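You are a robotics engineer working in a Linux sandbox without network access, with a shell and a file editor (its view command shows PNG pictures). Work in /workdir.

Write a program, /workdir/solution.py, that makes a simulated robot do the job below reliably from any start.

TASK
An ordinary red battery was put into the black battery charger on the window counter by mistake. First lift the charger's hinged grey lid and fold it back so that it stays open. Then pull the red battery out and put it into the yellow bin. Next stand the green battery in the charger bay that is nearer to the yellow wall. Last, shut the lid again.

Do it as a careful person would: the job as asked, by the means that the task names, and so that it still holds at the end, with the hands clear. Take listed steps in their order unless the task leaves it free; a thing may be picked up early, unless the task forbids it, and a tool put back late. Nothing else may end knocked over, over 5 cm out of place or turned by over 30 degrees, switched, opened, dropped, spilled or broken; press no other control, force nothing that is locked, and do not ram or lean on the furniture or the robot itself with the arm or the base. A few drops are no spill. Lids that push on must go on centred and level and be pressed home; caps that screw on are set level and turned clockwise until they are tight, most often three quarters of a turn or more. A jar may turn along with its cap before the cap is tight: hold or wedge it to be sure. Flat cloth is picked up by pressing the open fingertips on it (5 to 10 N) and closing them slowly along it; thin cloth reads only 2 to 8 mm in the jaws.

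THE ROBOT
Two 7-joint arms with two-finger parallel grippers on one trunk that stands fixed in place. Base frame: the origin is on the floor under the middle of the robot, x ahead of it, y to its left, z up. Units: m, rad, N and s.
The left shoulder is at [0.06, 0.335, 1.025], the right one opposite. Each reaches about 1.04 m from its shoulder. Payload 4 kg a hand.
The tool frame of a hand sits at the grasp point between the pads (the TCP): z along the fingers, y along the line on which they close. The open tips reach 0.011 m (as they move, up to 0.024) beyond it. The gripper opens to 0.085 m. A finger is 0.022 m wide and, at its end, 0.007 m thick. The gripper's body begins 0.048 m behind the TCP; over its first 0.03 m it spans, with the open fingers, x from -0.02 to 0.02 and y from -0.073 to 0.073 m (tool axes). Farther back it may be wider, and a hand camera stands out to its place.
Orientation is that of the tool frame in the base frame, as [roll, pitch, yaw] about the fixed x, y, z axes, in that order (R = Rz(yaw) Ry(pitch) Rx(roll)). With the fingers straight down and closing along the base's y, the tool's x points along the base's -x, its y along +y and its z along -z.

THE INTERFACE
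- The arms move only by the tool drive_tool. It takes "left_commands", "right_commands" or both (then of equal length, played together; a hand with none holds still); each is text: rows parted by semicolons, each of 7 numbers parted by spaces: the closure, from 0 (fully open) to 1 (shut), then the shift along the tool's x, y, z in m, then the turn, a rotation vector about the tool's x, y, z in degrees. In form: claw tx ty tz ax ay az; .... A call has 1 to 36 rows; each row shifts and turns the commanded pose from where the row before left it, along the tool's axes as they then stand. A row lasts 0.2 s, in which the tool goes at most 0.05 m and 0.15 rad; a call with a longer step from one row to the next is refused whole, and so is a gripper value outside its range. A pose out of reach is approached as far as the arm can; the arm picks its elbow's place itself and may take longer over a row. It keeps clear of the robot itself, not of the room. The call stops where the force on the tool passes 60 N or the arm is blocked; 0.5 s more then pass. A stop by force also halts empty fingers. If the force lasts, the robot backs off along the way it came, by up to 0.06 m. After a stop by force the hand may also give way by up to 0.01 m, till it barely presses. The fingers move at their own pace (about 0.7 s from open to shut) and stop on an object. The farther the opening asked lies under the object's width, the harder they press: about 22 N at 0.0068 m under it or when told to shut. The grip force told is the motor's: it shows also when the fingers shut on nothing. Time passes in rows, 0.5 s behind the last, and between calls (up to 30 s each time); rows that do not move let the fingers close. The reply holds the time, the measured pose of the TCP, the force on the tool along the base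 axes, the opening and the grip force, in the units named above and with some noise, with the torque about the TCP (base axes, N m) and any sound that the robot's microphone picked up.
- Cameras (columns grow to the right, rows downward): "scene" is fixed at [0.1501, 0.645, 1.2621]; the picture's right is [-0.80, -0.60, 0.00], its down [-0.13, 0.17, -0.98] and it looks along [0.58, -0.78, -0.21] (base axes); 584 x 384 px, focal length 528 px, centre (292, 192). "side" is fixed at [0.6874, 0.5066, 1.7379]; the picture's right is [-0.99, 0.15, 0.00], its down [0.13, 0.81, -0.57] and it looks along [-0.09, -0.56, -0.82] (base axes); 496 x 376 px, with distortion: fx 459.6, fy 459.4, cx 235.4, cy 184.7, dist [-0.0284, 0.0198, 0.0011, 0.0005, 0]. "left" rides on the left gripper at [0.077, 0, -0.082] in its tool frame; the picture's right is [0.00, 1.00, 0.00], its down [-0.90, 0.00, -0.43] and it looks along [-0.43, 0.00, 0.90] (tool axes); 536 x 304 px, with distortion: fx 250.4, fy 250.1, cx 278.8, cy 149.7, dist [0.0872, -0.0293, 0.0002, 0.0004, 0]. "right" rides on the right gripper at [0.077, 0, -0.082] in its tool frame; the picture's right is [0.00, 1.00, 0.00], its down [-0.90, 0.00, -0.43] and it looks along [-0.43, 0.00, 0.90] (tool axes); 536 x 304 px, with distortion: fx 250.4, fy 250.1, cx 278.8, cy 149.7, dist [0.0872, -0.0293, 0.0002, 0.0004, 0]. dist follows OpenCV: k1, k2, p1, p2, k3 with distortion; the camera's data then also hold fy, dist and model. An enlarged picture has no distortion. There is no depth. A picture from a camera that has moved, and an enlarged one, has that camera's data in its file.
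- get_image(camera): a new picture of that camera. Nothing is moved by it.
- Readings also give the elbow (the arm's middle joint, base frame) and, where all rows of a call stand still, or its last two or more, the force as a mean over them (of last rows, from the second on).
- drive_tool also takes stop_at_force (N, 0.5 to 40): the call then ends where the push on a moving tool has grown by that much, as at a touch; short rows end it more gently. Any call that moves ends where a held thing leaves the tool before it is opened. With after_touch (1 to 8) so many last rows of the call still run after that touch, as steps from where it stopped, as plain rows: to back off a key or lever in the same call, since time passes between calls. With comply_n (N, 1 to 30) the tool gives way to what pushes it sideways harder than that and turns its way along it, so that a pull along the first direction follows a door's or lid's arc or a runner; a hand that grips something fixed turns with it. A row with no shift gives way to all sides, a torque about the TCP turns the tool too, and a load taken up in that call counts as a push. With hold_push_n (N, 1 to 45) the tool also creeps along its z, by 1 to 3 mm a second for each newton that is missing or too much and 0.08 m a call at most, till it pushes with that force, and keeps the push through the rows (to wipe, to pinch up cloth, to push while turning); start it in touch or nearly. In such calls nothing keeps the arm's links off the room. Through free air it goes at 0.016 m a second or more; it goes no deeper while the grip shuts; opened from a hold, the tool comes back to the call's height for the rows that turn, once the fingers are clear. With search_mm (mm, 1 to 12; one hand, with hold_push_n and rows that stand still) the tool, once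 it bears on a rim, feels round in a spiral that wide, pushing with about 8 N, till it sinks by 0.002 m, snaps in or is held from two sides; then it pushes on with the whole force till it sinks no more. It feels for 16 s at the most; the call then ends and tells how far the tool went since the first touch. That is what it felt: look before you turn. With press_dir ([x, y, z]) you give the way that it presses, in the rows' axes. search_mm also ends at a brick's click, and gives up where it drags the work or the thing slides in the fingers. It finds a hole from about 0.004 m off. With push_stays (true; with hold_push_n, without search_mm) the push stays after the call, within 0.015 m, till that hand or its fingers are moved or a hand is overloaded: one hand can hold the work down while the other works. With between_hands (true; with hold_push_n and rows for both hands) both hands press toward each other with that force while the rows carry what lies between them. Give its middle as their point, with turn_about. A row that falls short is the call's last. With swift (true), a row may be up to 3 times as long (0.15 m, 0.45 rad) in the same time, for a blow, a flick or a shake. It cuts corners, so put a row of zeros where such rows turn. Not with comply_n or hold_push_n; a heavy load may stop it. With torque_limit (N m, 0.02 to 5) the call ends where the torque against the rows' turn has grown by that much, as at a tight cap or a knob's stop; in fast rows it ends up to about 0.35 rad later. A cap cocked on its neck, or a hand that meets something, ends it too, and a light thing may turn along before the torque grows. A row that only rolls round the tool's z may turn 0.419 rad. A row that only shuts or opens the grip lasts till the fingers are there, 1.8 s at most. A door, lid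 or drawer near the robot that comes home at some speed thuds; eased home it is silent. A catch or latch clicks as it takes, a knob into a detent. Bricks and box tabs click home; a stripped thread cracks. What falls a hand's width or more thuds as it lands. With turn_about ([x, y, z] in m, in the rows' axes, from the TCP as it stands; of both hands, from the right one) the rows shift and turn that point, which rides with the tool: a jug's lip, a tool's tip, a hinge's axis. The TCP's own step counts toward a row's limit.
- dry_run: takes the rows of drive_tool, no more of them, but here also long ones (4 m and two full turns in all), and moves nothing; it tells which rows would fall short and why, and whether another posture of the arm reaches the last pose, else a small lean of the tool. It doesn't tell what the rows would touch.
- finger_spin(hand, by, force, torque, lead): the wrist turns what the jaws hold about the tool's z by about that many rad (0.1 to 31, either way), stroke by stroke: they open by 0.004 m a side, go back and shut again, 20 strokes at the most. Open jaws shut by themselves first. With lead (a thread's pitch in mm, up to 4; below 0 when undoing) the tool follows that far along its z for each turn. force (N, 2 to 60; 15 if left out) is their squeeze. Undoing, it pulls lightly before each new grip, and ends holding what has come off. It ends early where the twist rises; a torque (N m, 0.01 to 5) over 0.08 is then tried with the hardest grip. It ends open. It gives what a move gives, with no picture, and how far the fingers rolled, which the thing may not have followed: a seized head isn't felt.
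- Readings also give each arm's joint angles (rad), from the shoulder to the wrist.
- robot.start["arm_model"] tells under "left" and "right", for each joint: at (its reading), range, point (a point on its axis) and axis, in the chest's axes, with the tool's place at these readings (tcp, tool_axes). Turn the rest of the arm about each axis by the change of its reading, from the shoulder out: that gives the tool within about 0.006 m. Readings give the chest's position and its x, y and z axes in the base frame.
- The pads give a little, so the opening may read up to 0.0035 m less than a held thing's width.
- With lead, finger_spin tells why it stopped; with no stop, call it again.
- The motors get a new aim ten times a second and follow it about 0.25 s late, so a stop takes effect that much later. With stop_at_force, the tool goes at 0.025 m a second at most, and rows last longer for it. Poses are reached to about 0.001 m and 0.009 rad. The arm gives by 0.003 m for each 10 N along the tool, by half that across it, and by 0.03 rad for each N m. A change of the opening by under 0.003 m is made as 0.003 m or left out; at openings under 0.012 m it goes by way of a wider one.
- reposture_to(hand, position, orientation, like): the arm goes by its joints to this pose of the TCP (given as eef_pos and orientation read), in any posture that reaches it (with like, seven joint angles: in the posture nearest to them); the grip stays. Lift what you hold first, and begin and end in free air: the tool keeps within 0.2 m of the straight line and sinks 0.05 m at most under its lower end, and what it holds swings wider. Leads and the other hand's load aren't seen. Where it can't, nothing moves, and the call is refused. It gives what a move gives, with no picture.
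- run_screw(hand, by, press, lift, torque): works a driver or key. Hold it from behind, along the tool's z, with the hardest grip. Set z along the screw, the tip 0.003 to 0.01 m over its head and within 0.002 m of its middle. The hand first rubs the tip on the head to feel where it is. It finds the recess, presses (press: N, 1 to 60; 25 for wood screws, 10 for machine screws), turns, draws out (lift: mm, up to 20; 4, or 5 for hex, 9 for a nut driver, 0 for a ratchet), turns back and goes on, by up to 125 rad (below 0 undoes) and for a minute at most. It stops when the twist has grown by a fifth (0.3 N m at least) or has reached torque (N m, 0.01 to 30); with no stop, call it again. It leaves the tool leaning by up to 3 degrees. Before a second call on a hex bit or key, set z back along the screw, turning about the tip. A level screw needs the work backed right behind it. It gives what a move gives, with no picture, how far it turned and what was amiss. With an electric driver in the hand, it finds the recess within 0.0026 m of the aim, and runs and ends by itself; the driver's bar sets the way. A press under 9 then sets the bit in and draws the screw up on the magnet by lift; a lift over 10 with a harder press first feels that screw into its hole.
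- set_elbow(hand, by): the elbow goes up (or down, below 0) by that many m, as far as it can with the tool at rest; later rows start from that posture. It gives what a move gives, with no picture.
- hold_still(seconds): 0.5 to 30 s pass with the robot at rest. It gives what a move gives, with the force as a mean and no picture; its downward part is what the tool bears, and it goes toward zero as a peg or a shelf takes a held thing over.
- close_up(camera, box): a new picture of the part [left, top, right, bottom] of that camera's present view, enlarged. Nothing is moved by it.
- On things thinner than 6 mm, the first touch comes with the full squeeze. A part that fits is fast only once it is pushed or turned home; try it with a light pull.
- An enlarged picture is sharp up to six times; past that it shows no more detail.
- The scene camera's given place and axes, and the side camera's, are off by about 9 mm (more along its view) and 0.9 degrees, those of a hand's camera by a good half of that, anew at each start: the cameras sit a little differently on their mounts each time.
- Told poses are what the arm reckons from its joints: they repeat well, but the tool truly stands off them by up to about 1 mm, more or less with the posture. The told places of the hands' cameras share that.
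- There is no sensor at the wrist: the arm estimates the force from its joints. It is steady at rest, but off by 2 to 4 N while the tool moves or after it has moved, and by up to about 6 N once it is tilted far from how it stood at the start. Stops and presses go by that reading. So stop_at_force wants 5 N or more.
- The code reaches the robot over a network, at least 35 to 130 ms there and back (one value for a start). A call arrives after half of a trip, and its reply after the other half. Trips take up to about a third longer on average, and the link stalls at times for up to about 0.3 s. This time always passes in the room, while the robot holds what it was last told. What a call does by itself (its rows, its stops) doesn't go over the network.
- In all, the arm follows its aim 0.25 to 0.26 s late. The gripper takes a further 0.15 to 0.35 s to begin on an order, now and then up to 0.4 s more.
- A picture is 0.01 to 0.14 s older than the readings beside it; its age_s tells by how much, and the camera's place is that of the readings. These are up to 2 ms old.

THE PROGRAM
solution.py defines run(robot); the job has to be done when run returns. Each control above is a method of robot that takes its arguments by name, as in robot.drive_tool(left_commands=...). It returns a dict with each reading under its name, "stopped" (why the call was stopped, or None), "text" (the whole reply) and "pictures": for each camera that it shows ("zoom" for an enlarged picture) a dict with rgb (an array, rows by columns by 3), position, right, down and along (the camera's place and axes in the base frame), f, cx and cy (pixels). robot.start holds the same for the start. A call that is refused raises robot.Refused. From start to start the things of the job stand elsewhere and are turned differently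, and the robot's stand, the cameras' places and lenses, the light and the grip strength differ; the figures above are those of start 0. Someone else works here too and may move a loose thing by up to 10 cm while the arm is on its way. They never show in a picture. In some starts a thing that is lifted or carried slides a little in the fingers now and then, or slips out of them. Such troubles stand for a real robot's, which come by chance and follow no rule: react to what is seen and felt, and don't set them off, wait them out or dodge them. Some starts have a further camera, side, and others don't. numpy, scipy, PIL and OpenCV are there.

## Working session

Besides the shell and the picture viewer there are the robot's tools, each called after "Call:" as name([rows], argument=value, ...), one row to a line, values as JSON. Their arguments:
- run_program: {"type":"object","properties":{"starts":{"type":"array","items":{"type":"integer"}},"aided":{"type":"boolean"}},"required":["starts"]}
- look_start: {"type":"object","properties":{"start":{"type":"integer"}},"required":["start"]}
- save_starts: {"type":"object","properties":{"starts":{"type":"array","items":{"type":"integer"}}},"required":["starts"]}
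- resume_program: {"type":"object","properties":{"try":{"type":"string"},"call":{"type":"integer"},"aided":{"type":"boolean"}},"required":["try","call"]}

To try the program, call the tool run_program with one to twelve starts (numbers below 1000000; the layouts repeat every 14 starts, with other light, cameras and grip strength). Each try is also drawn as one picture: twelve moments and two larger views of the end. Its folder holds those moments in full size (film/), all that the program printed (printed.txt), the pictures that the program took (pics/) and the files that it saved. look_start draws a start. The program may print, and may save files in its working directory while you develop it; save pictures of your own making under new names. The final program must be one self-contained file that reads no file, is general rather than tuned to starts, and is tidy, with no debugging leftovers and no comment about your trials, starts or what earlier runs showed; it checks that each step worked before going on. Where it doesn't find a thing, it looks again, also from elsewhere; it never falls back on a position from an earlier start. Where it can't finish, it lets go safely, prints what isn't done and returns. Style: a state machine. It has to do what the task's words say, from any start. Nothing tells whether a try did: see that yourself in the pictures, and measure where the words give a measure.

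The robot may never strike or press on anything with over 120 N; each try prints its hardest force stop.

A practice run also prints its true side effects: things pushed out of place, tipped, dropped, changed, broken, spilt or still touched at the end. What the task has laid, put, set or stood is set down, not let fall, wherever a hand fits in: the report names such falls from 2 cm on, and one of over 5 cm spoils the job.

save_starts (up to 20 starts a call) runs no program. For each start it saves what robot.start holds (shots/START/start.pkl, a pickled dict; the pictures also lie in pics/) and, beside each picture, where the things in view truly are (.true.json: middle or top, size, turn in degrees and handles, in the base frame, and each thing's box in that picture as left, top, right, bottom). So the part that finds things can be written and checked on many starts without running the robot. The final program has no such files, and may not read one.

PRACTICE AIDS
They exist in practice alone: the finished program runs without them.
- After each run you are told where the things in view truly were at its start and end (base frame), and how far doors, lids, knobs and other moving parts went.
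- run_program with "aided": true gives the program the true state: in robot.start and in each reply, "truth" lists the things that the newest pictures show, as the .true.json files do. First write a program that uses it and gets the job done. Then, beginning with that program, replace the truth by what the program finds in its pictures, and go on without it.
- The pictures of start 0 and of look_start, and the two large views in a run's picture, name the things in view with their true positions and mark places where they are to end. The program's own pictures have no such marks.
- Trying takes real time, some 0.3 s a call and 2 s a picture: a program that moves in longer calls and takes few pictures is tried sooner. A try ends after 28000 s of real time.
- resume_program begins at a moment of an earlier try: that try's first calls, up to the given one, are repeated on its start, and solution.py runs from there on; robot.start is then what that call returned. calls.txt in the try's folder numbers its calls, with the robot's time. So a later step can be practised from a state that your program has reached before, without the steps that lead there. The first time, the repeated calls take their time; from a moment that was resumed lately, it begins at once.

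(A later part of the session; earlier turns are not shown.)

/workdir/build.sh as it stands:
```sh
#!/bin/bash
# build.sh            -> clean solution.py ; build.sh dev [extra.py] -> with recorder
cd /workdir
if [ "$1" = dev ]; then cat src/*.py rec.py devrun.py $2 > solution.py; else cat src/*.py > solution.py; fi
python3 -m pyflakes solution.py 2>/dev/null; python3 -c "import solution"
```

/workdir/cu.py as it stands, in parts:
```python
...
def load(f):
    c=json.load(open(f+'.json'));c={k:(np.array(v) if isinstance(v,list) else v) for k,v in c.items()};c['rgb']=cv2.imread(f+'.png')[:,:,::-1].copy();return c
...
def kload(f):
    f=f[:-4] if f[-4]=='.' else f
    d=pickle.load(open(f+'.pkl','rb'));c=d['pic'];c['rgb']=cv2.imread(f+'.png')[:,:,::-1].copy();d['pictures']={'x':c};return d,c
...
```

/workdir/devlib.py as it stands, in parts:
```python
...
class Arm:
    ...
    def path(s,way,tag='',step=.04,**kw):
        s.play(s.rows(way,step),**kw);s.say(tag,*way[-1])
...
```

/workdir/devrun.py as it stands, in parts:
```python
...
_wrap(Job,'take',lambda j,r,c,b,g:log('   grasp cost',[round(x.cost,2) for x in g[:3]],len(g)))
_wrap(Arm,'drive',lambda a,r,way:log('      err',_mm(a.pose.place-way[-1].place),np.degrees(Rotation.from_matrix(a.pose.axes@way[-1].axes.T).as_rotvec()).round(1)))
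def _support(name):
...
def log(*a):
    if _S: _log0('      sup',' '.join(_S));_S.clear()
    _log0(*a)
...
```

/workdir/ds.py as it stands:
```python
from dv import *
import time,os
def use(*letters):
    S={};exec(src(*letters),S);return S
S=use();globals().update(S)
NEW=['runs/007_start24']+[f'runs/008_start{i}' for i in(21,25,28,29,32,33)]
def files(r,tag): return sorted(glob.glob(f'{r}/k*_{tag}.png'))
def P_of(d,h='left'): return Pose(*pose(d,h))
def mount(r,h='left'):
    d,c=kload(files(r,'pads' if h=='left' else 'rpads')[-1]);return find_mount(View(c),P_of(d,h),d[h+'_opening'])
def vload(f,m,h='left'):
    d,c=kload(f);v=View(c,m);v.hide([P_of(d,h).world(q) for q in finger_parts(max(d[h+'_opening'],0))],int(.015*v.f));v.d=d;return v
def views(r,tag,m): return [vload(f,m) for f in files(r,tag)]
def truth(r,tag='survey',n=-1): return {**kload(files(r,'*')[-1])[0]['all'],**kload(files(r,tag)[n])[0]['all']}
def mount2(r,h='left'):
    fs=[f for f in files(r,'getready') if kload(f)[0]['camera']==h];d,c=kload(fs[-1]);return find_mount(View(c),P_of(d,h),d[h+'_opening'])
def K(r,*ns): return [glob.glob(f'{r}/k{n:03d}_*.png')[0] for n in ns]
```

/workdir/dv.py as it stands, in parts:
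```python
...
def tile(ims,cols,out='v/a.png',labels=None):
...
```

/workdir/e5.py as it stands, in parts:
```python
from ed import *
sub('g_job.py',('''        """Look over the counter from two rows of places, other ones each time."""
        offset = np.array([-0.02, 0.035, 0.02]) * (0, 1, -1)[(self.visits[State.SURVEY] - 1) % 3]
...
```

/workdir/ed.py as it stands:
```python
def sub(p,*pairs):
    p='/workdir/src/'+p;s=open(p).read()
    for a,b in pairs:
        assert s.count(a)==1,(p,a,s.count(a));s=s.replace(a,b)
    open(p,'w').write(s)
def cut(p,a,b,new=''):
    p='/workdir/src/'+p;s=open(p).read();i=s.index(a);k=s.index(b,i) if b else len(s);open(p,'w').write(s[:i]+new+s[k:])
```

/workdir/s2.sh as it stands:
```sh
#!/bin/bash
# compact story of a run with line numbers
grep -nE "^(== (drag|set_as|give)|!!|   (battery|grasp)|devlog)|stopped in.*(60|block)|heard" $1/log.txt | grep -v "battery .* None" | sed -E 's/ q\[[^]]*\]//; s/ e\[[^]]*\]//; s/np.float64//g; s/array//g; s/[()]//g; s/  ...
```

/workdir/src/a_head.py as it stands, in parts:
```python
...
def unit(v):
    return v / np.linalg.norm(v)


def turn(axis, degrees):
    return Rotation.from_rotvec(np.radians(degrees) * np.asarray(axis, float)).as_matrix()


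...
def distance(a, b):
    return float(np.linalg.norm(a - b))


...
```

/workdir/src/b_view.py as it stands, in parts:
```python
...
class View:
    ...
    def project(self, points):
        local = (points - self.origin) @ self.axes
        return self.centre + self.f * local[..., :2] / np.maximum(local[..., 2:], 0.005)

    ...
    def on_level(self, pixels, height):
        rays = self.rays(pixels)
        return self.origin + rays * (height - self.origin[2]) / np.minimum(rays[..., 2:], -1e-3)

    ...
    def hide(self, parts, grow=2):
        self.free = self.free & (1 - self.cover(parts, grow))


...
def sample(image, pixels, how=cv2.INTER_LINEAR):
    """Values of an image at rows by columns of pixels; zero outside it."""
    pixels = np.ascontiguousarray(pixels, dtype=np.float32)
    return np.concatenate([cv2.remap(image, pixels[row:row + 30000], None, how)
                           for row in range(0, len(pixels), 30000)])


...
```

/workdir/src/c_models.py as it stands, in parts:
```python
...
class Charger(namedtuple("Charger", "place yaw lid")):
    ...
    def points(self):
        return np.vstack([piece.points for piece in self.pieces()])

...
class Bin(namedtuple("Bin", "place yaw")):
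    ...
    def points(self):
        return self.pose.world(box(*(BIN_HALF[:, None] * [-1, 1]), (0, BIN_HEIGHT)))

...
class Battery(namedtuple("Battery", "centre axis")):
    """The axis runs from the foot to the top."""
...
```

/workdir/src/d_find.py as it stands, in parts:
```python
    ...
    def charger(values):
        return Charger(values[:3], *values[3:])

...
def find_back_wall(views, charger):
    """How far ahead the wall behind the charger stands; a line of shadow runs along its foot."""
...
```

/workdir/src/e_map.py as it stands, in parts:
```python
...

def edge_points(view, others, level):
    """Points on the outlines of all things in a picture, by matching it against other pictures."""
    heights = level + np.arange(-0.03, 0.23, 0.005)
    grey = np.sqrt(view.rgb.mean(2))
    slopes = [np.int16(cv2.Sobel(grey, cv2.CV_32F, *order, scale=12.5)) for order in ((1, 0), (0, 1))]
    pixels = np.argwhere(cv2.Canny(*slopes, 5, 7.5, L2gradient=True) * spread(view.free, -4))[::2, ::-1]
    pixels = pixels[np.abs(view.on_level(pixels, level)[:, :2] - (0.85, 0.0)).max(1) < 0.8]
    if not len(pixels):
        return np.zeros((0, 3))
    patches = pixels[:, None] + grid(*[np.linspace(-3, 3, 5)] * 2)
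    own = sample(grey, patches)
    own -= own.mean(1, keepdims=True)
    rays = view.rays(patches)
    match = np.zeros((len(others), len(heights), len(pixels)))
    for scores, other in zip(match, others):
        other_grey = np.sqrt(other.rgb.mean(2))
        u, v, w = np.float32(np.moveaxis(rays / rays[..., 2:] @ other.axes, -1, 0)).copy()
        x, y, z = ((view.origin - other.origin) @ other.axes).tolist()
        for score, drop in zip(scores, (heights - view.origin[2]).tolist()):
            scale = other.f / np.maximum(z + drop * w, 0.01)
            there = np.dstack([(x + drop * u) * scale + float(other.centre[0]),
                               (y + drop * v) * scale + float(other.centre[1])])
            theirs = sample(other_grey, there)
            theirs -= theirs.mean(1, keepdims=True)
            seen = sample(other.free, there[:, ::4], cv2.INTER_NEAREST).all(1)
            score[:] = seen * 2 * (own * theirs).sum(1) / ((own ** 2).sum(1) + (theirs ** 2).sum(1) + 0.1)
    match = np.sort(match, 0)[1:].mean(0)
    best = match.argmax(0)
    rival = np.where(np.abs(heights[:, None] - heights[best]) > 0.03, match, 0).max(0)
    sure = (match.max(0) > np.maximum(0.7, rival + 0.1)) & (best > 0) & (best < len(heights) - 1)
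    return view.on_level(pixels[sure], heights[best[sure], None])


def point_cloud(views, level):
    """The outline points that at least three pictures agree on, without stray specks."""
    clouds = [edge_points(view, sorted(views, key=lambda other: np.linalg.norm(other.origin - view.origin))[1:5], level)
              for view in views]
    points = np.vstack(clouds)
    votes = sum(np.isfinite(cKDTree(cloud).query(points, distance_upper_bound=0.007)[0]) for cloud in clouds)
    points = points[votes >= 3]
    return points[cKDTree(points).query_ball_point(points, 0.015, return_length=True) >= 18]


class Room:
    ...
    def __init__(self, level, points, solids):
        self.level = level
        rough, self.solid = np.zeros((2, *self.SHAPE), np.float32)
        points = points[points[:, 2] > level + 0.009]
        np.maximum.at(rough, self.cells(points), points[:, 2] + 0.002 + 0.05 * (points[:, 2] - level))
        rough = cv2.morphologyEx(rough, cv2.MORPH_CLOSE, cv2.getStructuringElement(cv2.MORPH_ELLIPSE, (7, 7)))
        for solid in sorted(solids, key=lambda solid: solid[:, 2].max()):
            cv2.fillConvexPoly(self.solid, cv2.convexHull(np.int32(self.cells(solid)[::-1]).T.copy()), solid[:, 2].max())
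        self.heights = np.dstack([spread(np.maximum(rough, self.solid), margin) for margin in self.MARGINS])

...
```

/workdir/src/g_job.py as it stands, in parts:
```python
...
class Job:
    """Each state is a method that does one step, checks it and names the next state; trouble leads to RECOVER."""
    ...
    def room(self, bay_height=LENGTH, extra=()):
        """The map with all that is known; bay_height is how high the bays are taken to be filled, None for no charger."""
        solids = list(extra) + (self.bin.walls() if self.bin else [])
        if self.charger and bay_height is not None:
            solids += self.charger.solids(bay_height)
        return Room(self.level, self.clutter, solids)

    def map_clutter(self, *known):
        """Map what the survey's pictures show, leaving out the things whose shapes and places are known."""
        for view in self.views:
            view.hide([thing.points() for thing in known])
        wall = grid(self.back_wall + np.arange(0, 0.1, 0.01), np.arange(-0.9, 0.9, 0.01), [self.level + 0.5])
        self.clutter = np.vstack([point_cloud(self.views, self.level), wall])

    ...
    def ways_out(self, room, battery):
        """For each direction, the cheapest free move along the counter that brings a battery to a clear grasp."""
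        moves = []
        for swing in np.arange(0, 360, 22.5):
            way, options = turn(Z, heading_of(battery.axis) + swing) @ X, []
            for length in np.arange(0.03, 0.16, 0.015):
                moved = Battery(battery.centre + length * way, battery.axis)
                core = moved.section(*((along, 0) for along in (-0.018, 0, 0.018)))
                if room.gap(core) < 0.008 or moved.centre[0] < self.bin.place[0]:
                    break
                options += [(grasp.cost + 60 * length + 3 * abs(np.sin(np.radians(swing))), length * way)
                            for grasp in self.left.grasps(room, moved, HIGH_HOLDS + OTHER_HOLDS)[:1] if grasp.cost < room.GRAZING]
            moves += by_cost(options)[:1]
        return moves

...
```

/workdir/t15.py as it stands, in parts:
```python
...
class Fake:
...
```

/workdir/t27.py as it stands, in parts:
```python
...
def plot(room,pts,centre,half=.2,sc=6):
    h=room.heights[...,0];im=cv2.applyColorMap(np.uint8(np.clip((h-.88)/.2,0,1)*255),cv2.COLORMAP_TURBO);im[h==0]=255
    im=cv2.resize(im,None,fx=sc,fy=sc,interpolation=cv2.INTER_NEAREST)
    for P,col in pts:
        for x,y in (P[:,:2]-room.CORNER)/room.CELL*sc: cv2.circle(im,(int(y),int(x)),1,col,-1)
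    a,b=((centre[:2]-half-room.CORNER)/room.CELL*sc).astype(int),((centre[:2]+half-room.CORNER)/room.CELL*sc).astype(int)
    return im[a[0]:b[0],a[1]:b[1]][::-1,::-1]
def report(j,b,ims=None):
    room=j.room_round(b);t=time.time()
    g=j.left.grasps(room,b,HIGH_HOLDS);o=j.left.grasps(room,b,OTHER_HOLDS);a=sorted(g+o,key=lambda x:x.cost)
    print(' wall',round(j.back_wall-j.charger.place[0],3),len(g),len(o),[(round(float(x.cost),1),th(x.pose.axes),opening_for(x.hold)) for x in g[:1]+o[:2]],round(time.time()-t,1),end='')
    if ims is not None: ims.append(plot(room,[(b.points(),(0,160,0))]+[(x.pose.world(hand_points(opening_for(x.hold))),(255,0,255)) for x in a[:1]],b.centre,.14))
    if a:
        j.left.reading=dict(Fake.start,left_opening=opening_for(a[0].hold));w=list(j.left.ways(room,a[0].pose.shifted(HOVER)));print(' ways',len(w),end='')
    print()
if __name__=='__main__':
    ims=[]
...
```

```bash
cd /workdir && sed -i 's/lambda a,r,way:log/lambda a,r,way,*_:log/' devrun.py && sed -i 's/|devlog)|stopped in.\*(60|block)|heard"/)|stopped in.*(60|block)"/; s/| cut -c1-${W:-130}/| cut -c1-${W:-110} | head -${N:-70}/' s2.sh && for r in runs/015_*/; do grep -v "^devlog drive" $r/log.txt > /tmp/l && cp /tmp/l $r/log.txt; done
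./s2.sh runs/015_start42
```

```text
61: battery red [0.8883, 0.1495, 0.9401], [0., 0., 1.] [ 0.3, -0.5, 0.1], 0
70:!! INDUCED DROP red near [0.889 0.1503 0.962 ]
72:!! take the battery slipped out of the fingers
126: battery red [0.8878, 0.1502, 0.94 ], [0., 0., 1.] [-0.2, -0.8, 0. ], 0
136: grasp cost [0.33, 0.41, 0.5] 59
139:!! INDUCED DROP red near [0.7475 0.0449 1.0259]
141:!! bin_red the battery slipped out of the fingers
209: battery red [0.6614, 0.1197, 0.893 ], [ 0.27, -0.96, -0. ] [ 0.4, -0.3, 0. ], 90
210: grasp cost [36.45, 38.23, 38.72] 14
211:== drag_out
284: battery red [0.646 , 0.0941, 0.893 ], [ 0.26, -0.96, -0. ] [ 1. , -0.9, 0. ], 90
285: grasp cost [37.99, 39.32, 40.31] 14
286:== drag_out
288:!! drag_out there is no safe way for the left hand
356: battery red [0.6454, 0.0943, 0.893 ], [ 0.27, -0.96, -0. ] [ 0.4, -0.7, 0. ], 90
361:!! take the battery is not where it was
430: battery red [0.6464, 0.0938, 0.893 ], [ 0.23, -0.97, 0. ] [ 1.4, -1.2, 0. ], 90
435:!! take the battery is not where it was
504: battery red [0.6463, 0.0935, 0.893 ], [ 0.21, -0.98, 0. ] [ 1.3, -1.5, 0. ], 90
505: grasp cost [41.39, 42.51, 43.81] 14
506:== drag_out
508:!! drag_out there is no safe way for the left hand
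576: battery red [0.6467, 0.0933, 0.893 ], [ 0.21, -0.98, 0. ] [ 1.7, -1.7, 0. ], 90
581:!! take the battery is not where it was
650: battery red [0.6467, 0.0938, 0.893 ], [ 0.23, -0.97, 0. ] [ 1.7, -1.2, 0. ], 90
651: grasp cost [37.22, 37.91, 38.16] 14
652:== drag_out
657:!! drag_out the battery is not where it was
725: battery red [0.6464, 0.0935, 0.893 ], [ 0.22, -0.98, 0. ] [ 1.4, -1.5, 0. ], 90
736: grasp cost [38.59, 38.86, 39.25] 14
739:!! INDUCED DROP red near [0.6157 0.1034 1.0187]
741:!! bin_red the battery slipped out of the fingers
809: battery red [0.616 , 0.1066, 0.893 ], [ 0.21, -0.98, -0. ] [ 1. , -0.4, 0. ], 90
810: grasp cost [37.32, 38.31, 38.62] 20
811:== drag_out
813:!! drag_out there is no safe way for the left hand
881: battery red [0.6159, 0.1064, 0.893 ], [ 0.21, -0.98, -0. ] [ 0.9, -0.6, 0. ], 90
891: grasp cost [38.72, 39.02, 40.14] 20
923: battery green [0.8298, 0.2205, 0.905 ], [0., 0., 1.] [ 0.8, -0.5, 0. ], 0
933: grasp cost [3.54, 3.87, 3.93] 4
936:!! INDUCED DROP green near [0.7734 0.1554 1.0275]
938:!! watch_charger the battery slipped out of the fingers
1000: battery green [0.7402, 0.1757, 0.893 ], [-0.99, 0.15, 0. ] [ 0.2, -0.3, 0. ], 90
1001: grasp cost [45.8, 47.66, 48.17] 4
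1002:== drag_out
1066: battery green [0.7154, 0.1909, 0.893 ], [-0.99, 0.16, -0. ] [ 1.4, -0.1, 0. ], 90
1067: grasp cost [79.33, 81.9] 2
1068:== drag_out
1133: battery green [0.6849, 0.1951, 0.893 ], [-0.99, 0.15, -0. ] [0.9, 0.1, 0. ], 90
1143: grasp cost [20.4, 22.82, 23.98] 4
1145:== set_aside
1207: battery green [0.73 , 0.1105, 0.893 ], [ 0.02, 1. , -0. ] [ 2. , -0.5, 0. ], 90
1212:!! take the battery is not where it was
1274: battery green [0.7584, 0.163 , 0.893 ], [ 0.84, 0.55, -0. ] [1.4, 0. , 0. ], 90
1275: grasp cost [25.66, 45.45, 47.3] 4
1276:== drag_out
1340: battery green [0.7917, 0.1831, 0.893 ], [ 0.83, 0.55, -0. ] [1.7, 0.1, 0. ], 90
1341: grasp cost [52.76, 53.85, 54.24] 4
1342:== drag_out
1344:!! drag_out there is no safe way for the left hand
1405: battery green [0.7906, 0.1834, 0.893 ], [ 0.83, 0.55, -0. ] [0.6, 0.4, 0. ], 90
1415: grasp cost [53.02, 53.54, 54.17] 4
1417:== set_aside
1478: battery green [0.6669, 0.1297, 0.893 ], [-1. , -0.01, -0. ] [ 0.9, -0.3, 0. ], 90
1489: grasp cost [39.66, 41.99, 42.96] 4
1493:!! INDUCED DROP green near [0.6572 0.1345 0.9585]
1495:!! watch_charger the battery slipped out of the fingers
1557: battery green [0.6326, 0.1513, 0.893 ], [-0.99, 0.11, -0. ] [ 0.6, -0.7, 0. ], 90
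1567: grasp cost [20.17, 20.62, 23.29] 4
1569:== set_aside
```

```bash
cd /workdir && cat > t40.py <<'E'
from t27 import *
def groups(r,tag):
    out=[]
    for f in files(r,tag):
        n=int(os.path.basename(f)[1:4])
        if out and n==last+1 and len(out[-1])<18: out[-1].append(f)
        else: out.append([f])
        last=n
    return out
def job2(r,k):
    fs=groups(r,'survey')[k-1];m=mount2(r);j=Job(Fake);j.views=[vload(f,m) for f in fs]
    c,b,cl=pickle.load(open(f'{r}/map{k}.pkl','rb'));j.charger=Charger(*c);j.bin=Bin(*b);j.wall_side=1;j.back_wall=find_back_wall(j.views,j.charger)
    for v in j.views: v.hide([j.charger.points(),j.bin.points()])
    j.clutter=cl;j.left.reading=dict(Fake.start);j.fs=fs;return j
if __name__=='__main__':
    ims=[];r='runs/015_start42';print([len(g) for g in groups(r,'survey')])
    for k,c,a in((3,[.6614,.1197],[.27,-.96]),(4,[.646,.0941],[.26,-.96]),(11,[.7402,.1757],[-.99,.15]),(12,[.7154,.1909],[-.99,.15]),(17,[.7917,.1831],[.83,.55]),(19,[.6669,.1297],[-1,0])):
        report(job2(r,k),Battery(np.array([*c,.893]),unit(np.array([*a,0]))),ims)
    tile(ims,3)
E
python3 t40.py
```

```text
[12, 18, 18, 18, 18, 18, 18, 18, 18, 18, 18, 18, 18, 18, 18, 18, 18, 18, 18, 18, 18, 18, 18, 18, 18]
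 wall 0.162 0 15 [(36.2, (18, -41, 0.3), 0.038), (38.0, (10, 16, -0.0), 0.038)] 0.1 ways 2
 wall 0.164 0 14 [(38.5, (18, -42, 0.3), 0.038), (39.5, (18, -42, -0.3), 0.038)] 0.1 ways 2
 wall 0.162 1 8 [(78.3, (25, -9, -0.4), 0.038), (3.0, (18, 24, 0.3), 0.038), (3.3, (15, -9, 0.3), 0.038)] 0.1 ways 2
 wall 0.162 0 28 [(4.5, (10, 81, -0.2), 0.062), (4.8, (10, 81, -0.2), 0.062)] 0.1 ways 2
 wall 0.162 0 26 [(34.5, (45, 34, 0.7), 0.038), (35.4, (18, 1, 0.3), 0.038)] 0.1 ways 2
 wall 0.162 4 31 [(38.4, (50, 0, -0.8), 0.038), (3.6, (10, -90, 0.2), 0.062), (3.8, (0, 90, -0.0), 0.062)] 0.1 ways 2
```

View /workdir/v/a.png

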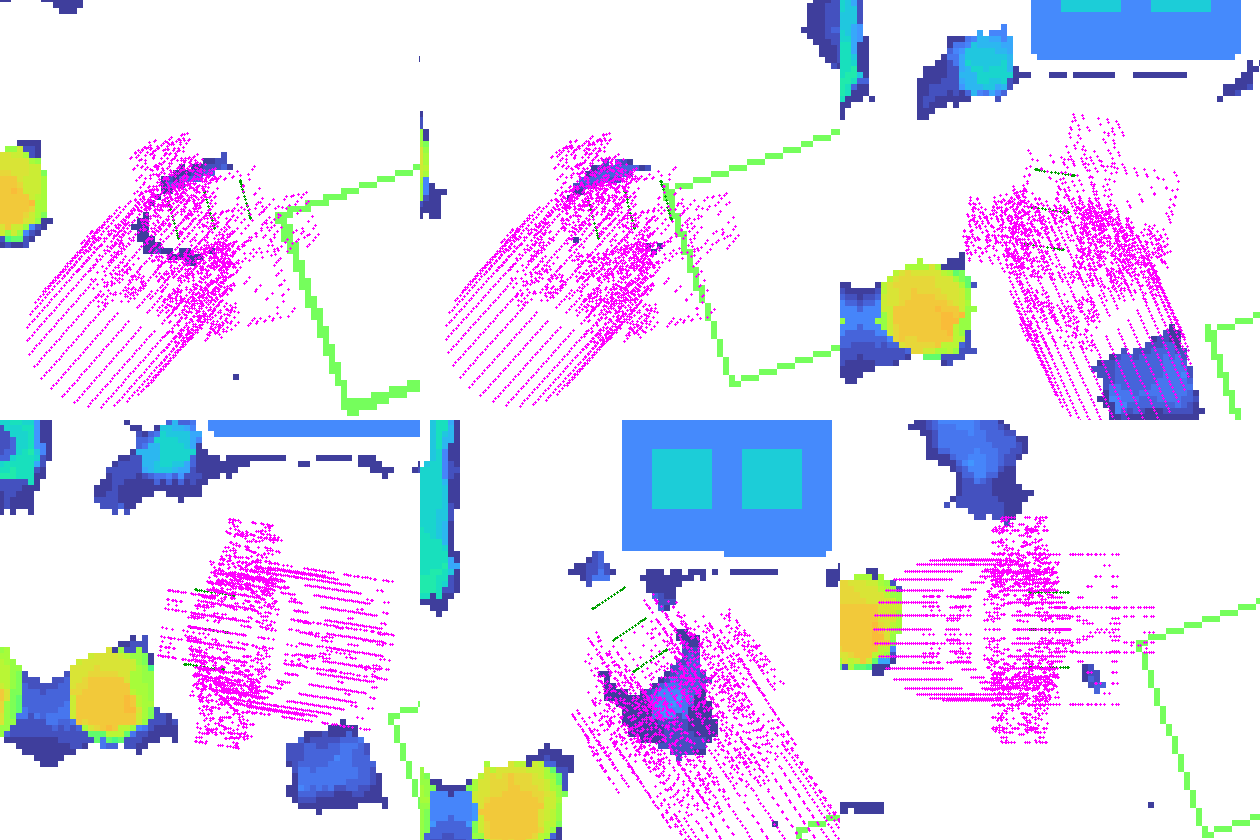

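```bash
cd /workdir && cat > t41.py <<'E'
from t40 import *
r='runs/015_start42';j=job2(r,3);b=Battery(np.array([.6614,.1197,.893]),unit(np.array([.27,-.96,0])))
j.map_clutter(b);P=j.clutter;P=P[(np.linalg.norm(P[:,:2]-b.centre[:2],axis=1)<.06)];print(np.histogram((P[:,2]-.88)*1000,np.arange(-27.5,40,5))[0])
P=P[P[:,2]>.889];ims=[]
for k in(2,9,13,14):
    v=j.views[k];c=v.project(b.centre).astype(int);im=np.uint8(v.rgb[...,::-1]).copy();s=5
    im=cv2.resize(im,None,fx=s,fy=s,interpolation=cv2.INTER_CUBIC);a=im.copy()
    for q in (v.project(P)*s+2).astype(int): cv2.circle(a,tuple(q),1,(255,0,255),-1)
    a=cv2.copyMakeBorder(a,200,200,200,200,0);ims.append(a[max(c[1]*s,0):c[1]*s+400,c[0]*s:c[0]*s+400])
tile([i for i in ims if i.shape[:2]==(400,400)],4)
E
python3 t41.py
```

```text
[  0   0   1  24  67 124  95  46  28  14   0   0   0]
```

View /workdir/v/a.png

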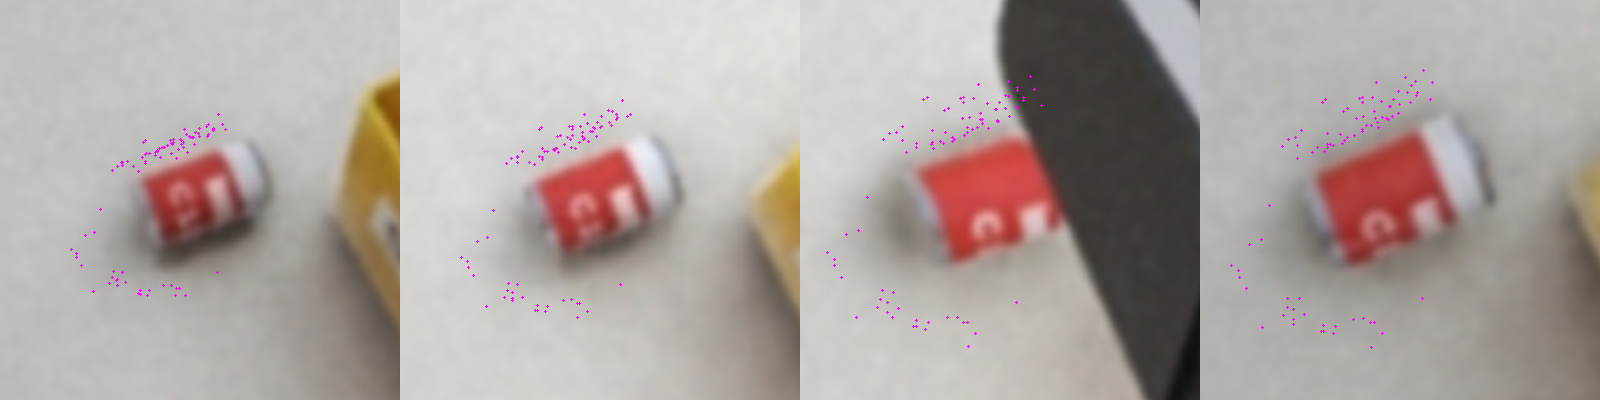

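```bash
cd /workdir && cat > t42.py <<'E'
from t40 import *
import ds
src_=open('src/e_map.py').read();fn=src_[src_.index('def edge_points'):src_.index('def point_cloud')]
ims=[]
for r,k,b in(('runs/015_start42',3,Battery(np.array([.6614,.1197,.893]),unit(np.array([.27,-.96,0])))),('runs/015_start52',1,Battery(np.array([.736,.224,.905]),Z))):
  j=job2(r,k)
  for mg in(0,.02,.05,.1):
    exec(fn.replace("    return view.on_level(pixels[sure]",f"    sure &= match.max(0) >= match[np.abs(heights - level) < 0.001].max(0) + {mg}\n    return view.on_level(pixels[sure]"),S)
    j.map_clutter(b);ims.append(plot(j.room(),[],np.array([.77,.1,0]),.3,3))
tile(ims,4)
E
python3 t42.py
```

```text
(no output)
```

View /workdir/v/a.png

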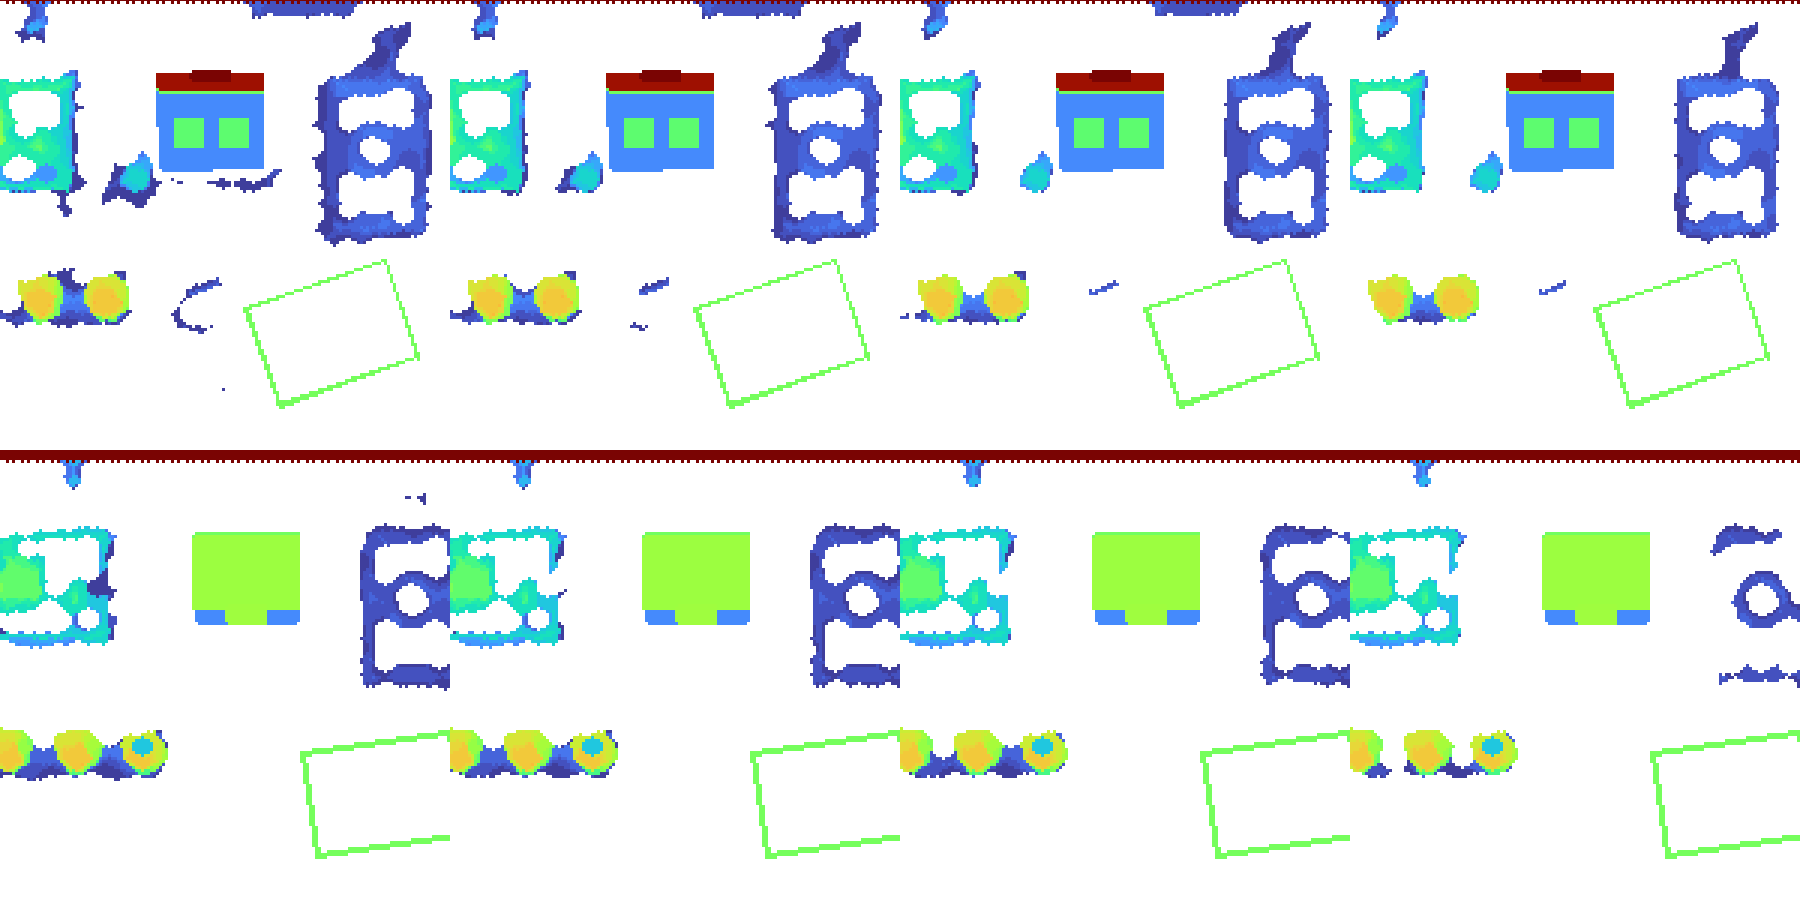

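```bash
cd /workdir && cat > e6.py <<'E'
from ed import *
sub('e_map.py',('''    sure = (match.max(0) > np.maximum(0.7, rival + 0.1)) & (best > 0) & (best < len(heights) - 1)
''','''    shadow = match[np.abs(heights - level).argmin()]
    sure = (match.max(0) > np.maximum(rival + 0.1, shadow + 0.04).clip(0.7)) & (heights[best] > level + 0.009) & (best < len(heights) - 1)
'''),('''        points = points[points[:, 2] > level + 0.009]
''',''))
E
python3 e6.py; cat > t43.py <<'E'
from t40 import *
import sys,re
from scipy.sparse.csgraph import connected_components
out=[]
for r in sys.argv[1:]:
    G_=groups(r,'survey')
    for k in range(1,len(G_)+1,2):
        if not os.path.exists(f'{r}/map{k}.pkl'): continue
        j=job2(r,k);T=kload(j.fs[-1])[0]['all'];bs=[]
        for n in('battery',G):
            t=T[n];bs.append(Battery(np.array(t['centre']),Z if t['tilt']<30 else turn(Z,t['yaw']+90)@X))
        j.map_clutter(*bs);P=j.clutter[j.clutter[:,2]<1.3]
        tree=cKDTree(P);n,lab=connected_components(tree.sparse_distance_matrix(tree,.012))
        row=[]
        for c in range(n):
            Q=P[lab==c];m=Q.mean(0)
            if .52<m[0]<j.back_wall-.03 and -.25<m[1]<.45 and len(Q)<400: row.append(f"{len(Q)}@{m[0]:.2f},{m[1]:.2f},h{(Q[:,2].max()-.88)*1000:.0f}"+('*' if min(distance(m,b.centre) for b in bs)<.05 else ''))
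        print(r[-2:],k,' '.join(row),flush=True)
E
(OMP_NUM_THREADS=1 timeout 560 python3 t43.py runs/015_start42 > o0.txt & OMP_NUM_THREADS=1 timeout 560 python3 t43.py runs/015_start52 runs/015_start43 > o1.txt; wait); cat o0.txt o1.txt | cut -c1-200 | head -40
```

```text
42 1 393@0.95,0.33,h75 117@1.02,-0.12,h20 283@0.88,0.34,h75 53@0.96,-0.24,h40 27@0.73,-0.08,h90
42 3 305@0.66,0.43,h45 41@0.68,0.13,h20* 368@0.65,0.30,h45 185@0.96,-0.24,h55 8@0.82,0.25,h15* 14@0.70,0.33,h20 81@0.69,0.24,h40 28@0.85,0.20,h40* 2@0.84,-0.25,h10
42 5 71@0.67,0.11,h25* 110@0.96,-0.24,h35 1@0.86,0.20,h40*
42 7 81@0.67,0.10,h30* 142@0.96,-0.24,h40 3@0.85,0.21,h40* 7@0.73,-0.07,h90 1@0.86,0.23,h45*
42 9 311@0.66,0.42,h45 64@0.67,0.11,h25* 252@0.95,-0.24,h55 24@0.82,0.25,h20* 62@0.69,0.24,h35 1@0.87,0.22,h30* 1@0.86,0.20,h40* 1@0.75,-0.09,h20
42 11 15@0.85,0.24,h50* 83@0.64,0.12,h25* 98@0.96,-0.25,h40 8@0.72,-0.06,h90 3@0.85,0.20,h45* 2@0.89,-0.25,h50
42 13 142@0.96,-0.25,h50 19@0.92,-0.24,h40 2@0.86,0.20,h40 3@0.72,-0.08,h90 8@0.77,0.16,h15*
42 15 203@1.03,0.35,h40 25@0.68,0.42,h20 298@0.66,0.42,h45 189@0.96,-0.24,h45 77@0.69,0.24,h35* 6@0.85,0.20,h40 1@0.72,0.19,h15*
42 17 35@0.78,0.14,h20* 2@0.72,-0.06,h85
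42 19 34@0.83,0.20,h30* 147@0.96,-0.24,h50 8@0.80,0.16,h15* 13@0.73,-0.07,h85 12@0.84,0.03,h20
42 21 305@0.66,0.42,h50 313@0.66,0.32,h45 62@0.65,0.24,h35 218@0.96,-0.24,h50 73@0.69,0.24,h35 22@0.67,0.15,h20* 10@0.85,0.20,h30
42 23 329@1.03,0.35,h55 61@0.70,0.16,h30* 111@0.95,-0.24,h35 58@0.82,-0.25,h20
42 25 3@0.65,0.26,h80 16@0.64,0.35,h80 159@0.96,-0.24,h50 40@0.67,0.15,h25* 16@0.82,0.06,h15
52 1 328@0.95,0.28,h60 113@0.94,0.41,h65 298@0.87,0.30,h75 226@0.77,-0.15,h15
52 3 2@0.83,0.16,h15*
52 5 53@0.82,0.42,h30 28@1.00,-0.16,h10
52 7 7@0.64,-0.00,h15 31@0.82,0.42,h25
52 9 339@0.67,0.38,h120 326@0.65,0.38,h45 172@0.66,0.19,h35 1@0.82,0.42,h45 26@0.85,0.15,h50 19@0.80,0.07,h30*
52 11 47@0.82,0.42,h25 14@0.67,0.34,h20 1@0.67,0.24,h15 1@0.68,0.36,h20
52 13 42@0.82,0.42,h25 5@0.90,-0.02,h30 2@0.67,0.28,h25
52 15 30@0.86,0.15,h50
52 17 49@0.82,0.42,h30 40@0.66,0.23,h45 152@0.66,0.19,h45
43 1 204@0.83,0.40,h75 18@0.73,-0.03,h25 23@0.59,0.42,h25 71@0.59,0.30,h30 250@0.91,-0.21,h60
43 3 82@0.64,0.41,h110 396@0.62,0.31,h120 36@0.64,0.38,h90 87@0.60,0.36,h20
43 5 112@0.60,0.35,h20 15@0.86,-0.19,h40 62@0.80,-0.19,h60 27@0.60,0.40,h55 59@0.64,0.30,h40
43 7 61@0.59,0.30,h35 22@0.59,0.42,h25 52@0.76,0.19,h25*
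43 9 73@0.64,0.41,h110 366@0.62,0.31,h125 67@0.64,0.38,h90 63@0.60,0.37,h15 2@0.63,0.37,h15
43 11 122@0.60,0.36,h30 8@0.59,0.30,h30 40@0.86,-0.19,h45 91@0.80,-0.18,h65 28@0.60,0.39,h55 110@0.87,-0.21,h125 80@0.83,-0.22,h100 56@0.63,0.30,h40
43 13 231@0.72,-0.05,h30 46@0.60,0.29,h30 33@0.59,0.42,h20 9@0.61,0.36,h20 1@0.80,-0.20,h45
43 15 177@0.64,0.40,h110 387@0.62,0.31,h120 26@0.61,0.38,h25 24@0.59,0.35,h15 1@0.64,0.28,h15
43 17 143@0.60,0.36,h25 12@0.59,0.30,h30 370@0.91,-0.21,h55 34@0.61,0.39,h50 132@0.82,-0.18,h65 53@0.63,0.30,h35 18@0.87,-0.21,h40
43 19 41@0.59,0.30,h30
```

```bash
cd /workdir && cat > e7.py <<'E'
from ed import *
sub('e_map.py',('''    match = np.zeros((len(others), len(heights), len(pixels)))
    for scores, other in zip(match, others):''','''    match, seen = np.zeros((2, len(others), len(heights), len(pixels)))
    for scores, shown, other in zip(match, seen, others):'''),
('''        for score, drop in zip(scores, (heights - view.origin[2]).tolist()):''','''        for k, drop in enumerate((heights - view.origin[2]).tolist()):'''),
('''            seen = sample(other.free, there[:, ::4], cv2.INTER_NEAREST).all(1)
            score[:] = seen * 2 * (own * theirs).sum(1) / ((own ** 2).sum(1) + (theirs ** 2).sum(1) + 0.1)
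    match = np.sort(match, 0)[1:].mean(0)
''','''            shown[k] = sample(other.free, there[:, ::4], cv2.INTER_NEAREST).all(1)
            scores[k] = shown[k] * 2 * (own * theirs).sum(1) / ((own ** 2).sum(1) + (theirs ** 2).sum(1) + 0.1)
    flat = np.abs(heights - level).argmin()
    shadow = np.sort(match[:, flat] + 1 - seen[:, flat], 0)[1:].mean(0)
    match = np.sort(match, 0)[1:].mean(0)
'''),
('''    shadow = match[np.abs(heights - level).argmin()]
    sure = (match.max(0) > np.maximum(rival + 0.1, shadow + 0.04).clip(0.7)) & (heights[best] > level + 0.009) & (best < len(heights) - 1)
''','''    sure = (match.max(0) > np.maximum(rival + 0.1, shadow + 0.04).clip(0.7)) & (flat + 1 < best) & (best < len(heights) - 1)
'''))
E
python3 e7.py; cat > t44.py <<'E'
from t40 import *
ims=[]
for r,k in[('runs/015_start42',k) for k in(1,5,7,23)]+[('runs/015_start52',1),('runs/015_start52',9),('runs/015_start43',1),('runs/015_start43',7)]:
    j=job2(r,k);T=kload(j.fs[-1])[0]['all'];bs=[]
    for n in('battery',G):
        t=T[n];bs.append(Battery(np.array(t['centre']),Z if t['tilt']<30 else turn(Z,t['yaw']+90)@X))
    j.map_clutter(*bs);ims.append(plot(j.room(),[(b.points(),(0,0,255)) for b in bs],np.array([.77,.15,0]),.32,2))
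tile(ims,4)
E
python3 t44.py
```

```text
(no output)
```

View /workdir/v/a.png

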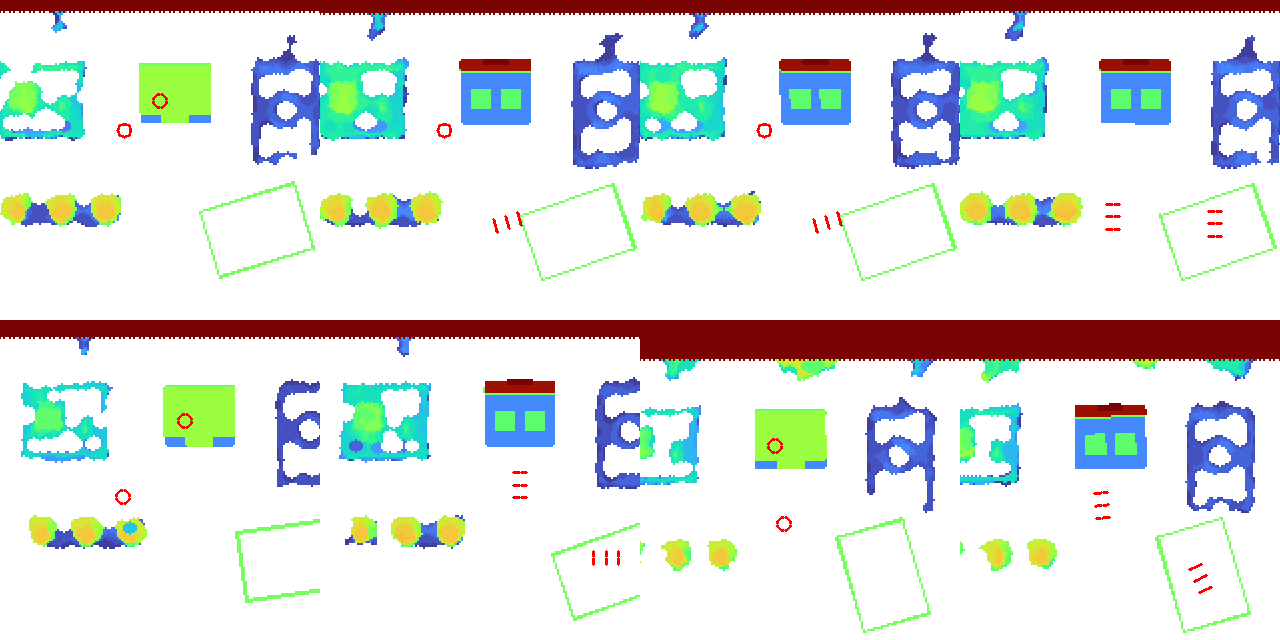

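```bash
cd /workdir && python3 - <<'E'
from ed import *
sub('e_map.py',('return_length=True) >= 18','return_length=True) >= 14'))
sub('g_job.py',('(-0.018, 0, 0.018)','(-0.022, 0, 0.022)'))
E
for s in 42 52; do grep -n -B3 -E "^!! (take|drag_out) the battery is not" runs/015_start$s/log.txt | grep -E "sup|takered|takegreen|dragout" | cut -c1-80; done; python3 - <<'E'
from ds import *
import re
ims=[]
for r in('runs/015_start42','runs/015_start52'):
    L=open(r+'/log.txt').read().split('\n');ts=[]
    for i,l in enumerate(L):
        if re.match(r'!! (take|drag_out) the battery is not',l): ts.append(next(float(x.split()[0]) for x in L[i::-1] if x[:1].isdigit()))
    for f in sorted(glob.glob(r+'/k*.png')):
        if 'survey' in f: continue
        d=pickle.load(open(f[:-3]+'pkl','rb'))
        if d['clock'] in ts: print(f);ims.append(cv2.resize(cv2.imread(f),(420,238)))
tile(ims,3)
E
```

```text
359-549.5 takered l [0.641  0.0992 0.9608] t18 h-41 F[1.7, -1.8, -1.4] o0.0376 g
360-      sup bat0.38
433-655.9 takered l [0.6416 0.0975 0.9601] t18 h-43 F[-0.3, -1.0, 0.8] o0.0384 g
434-      sup bat0.37
579-879.0 takered l [0.6434 0.0977 0.9595] t18 h-44 F[0.8, -2.9, -0.6] o0.0381 g
580-      sup bat0.25
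655-997.6 dragout l [0.6402 0.1091 0.9798] t5 h1 F[-1.7, -2.3, 0.3] o0.0 g32.7 q
656-      sup bat0.29
1210-1908.3 takegreen l [0.7331 0.1119 0.9636] t10 h-0 F[1.5, -3.7, 2.1] o0.0621
1211-      sup bat0.00
332-470.9 takegreen l [0.7342 0.222  0.9881] t5 h42 F[1.9, 1.1, -0.8] o0.0385 g0
333-474.0 takegreen l [0.7347 0.2221 0.9364] t5 h39 F[1.8, -0.5, -0.4] o0.0385 g
334-      sup bat0.02
699-1015.1 dragout l [0.7521 0.068  0.9817] t40 h-0 F[2.5, 0.4, -0.6] o0.0 g32.0
700-      sup bat0.00
runs/015_start42/k123_takered.png
runs/015_start42/k150_takered.png
runs/015_start42/k203_takered.png
runs/015_start42/k230_dragout.png
runs/015_start42/k418_takegreen.png
runs/015_start52/k111_takegreen.png
runs/015_start52/k234_dragout.png
```

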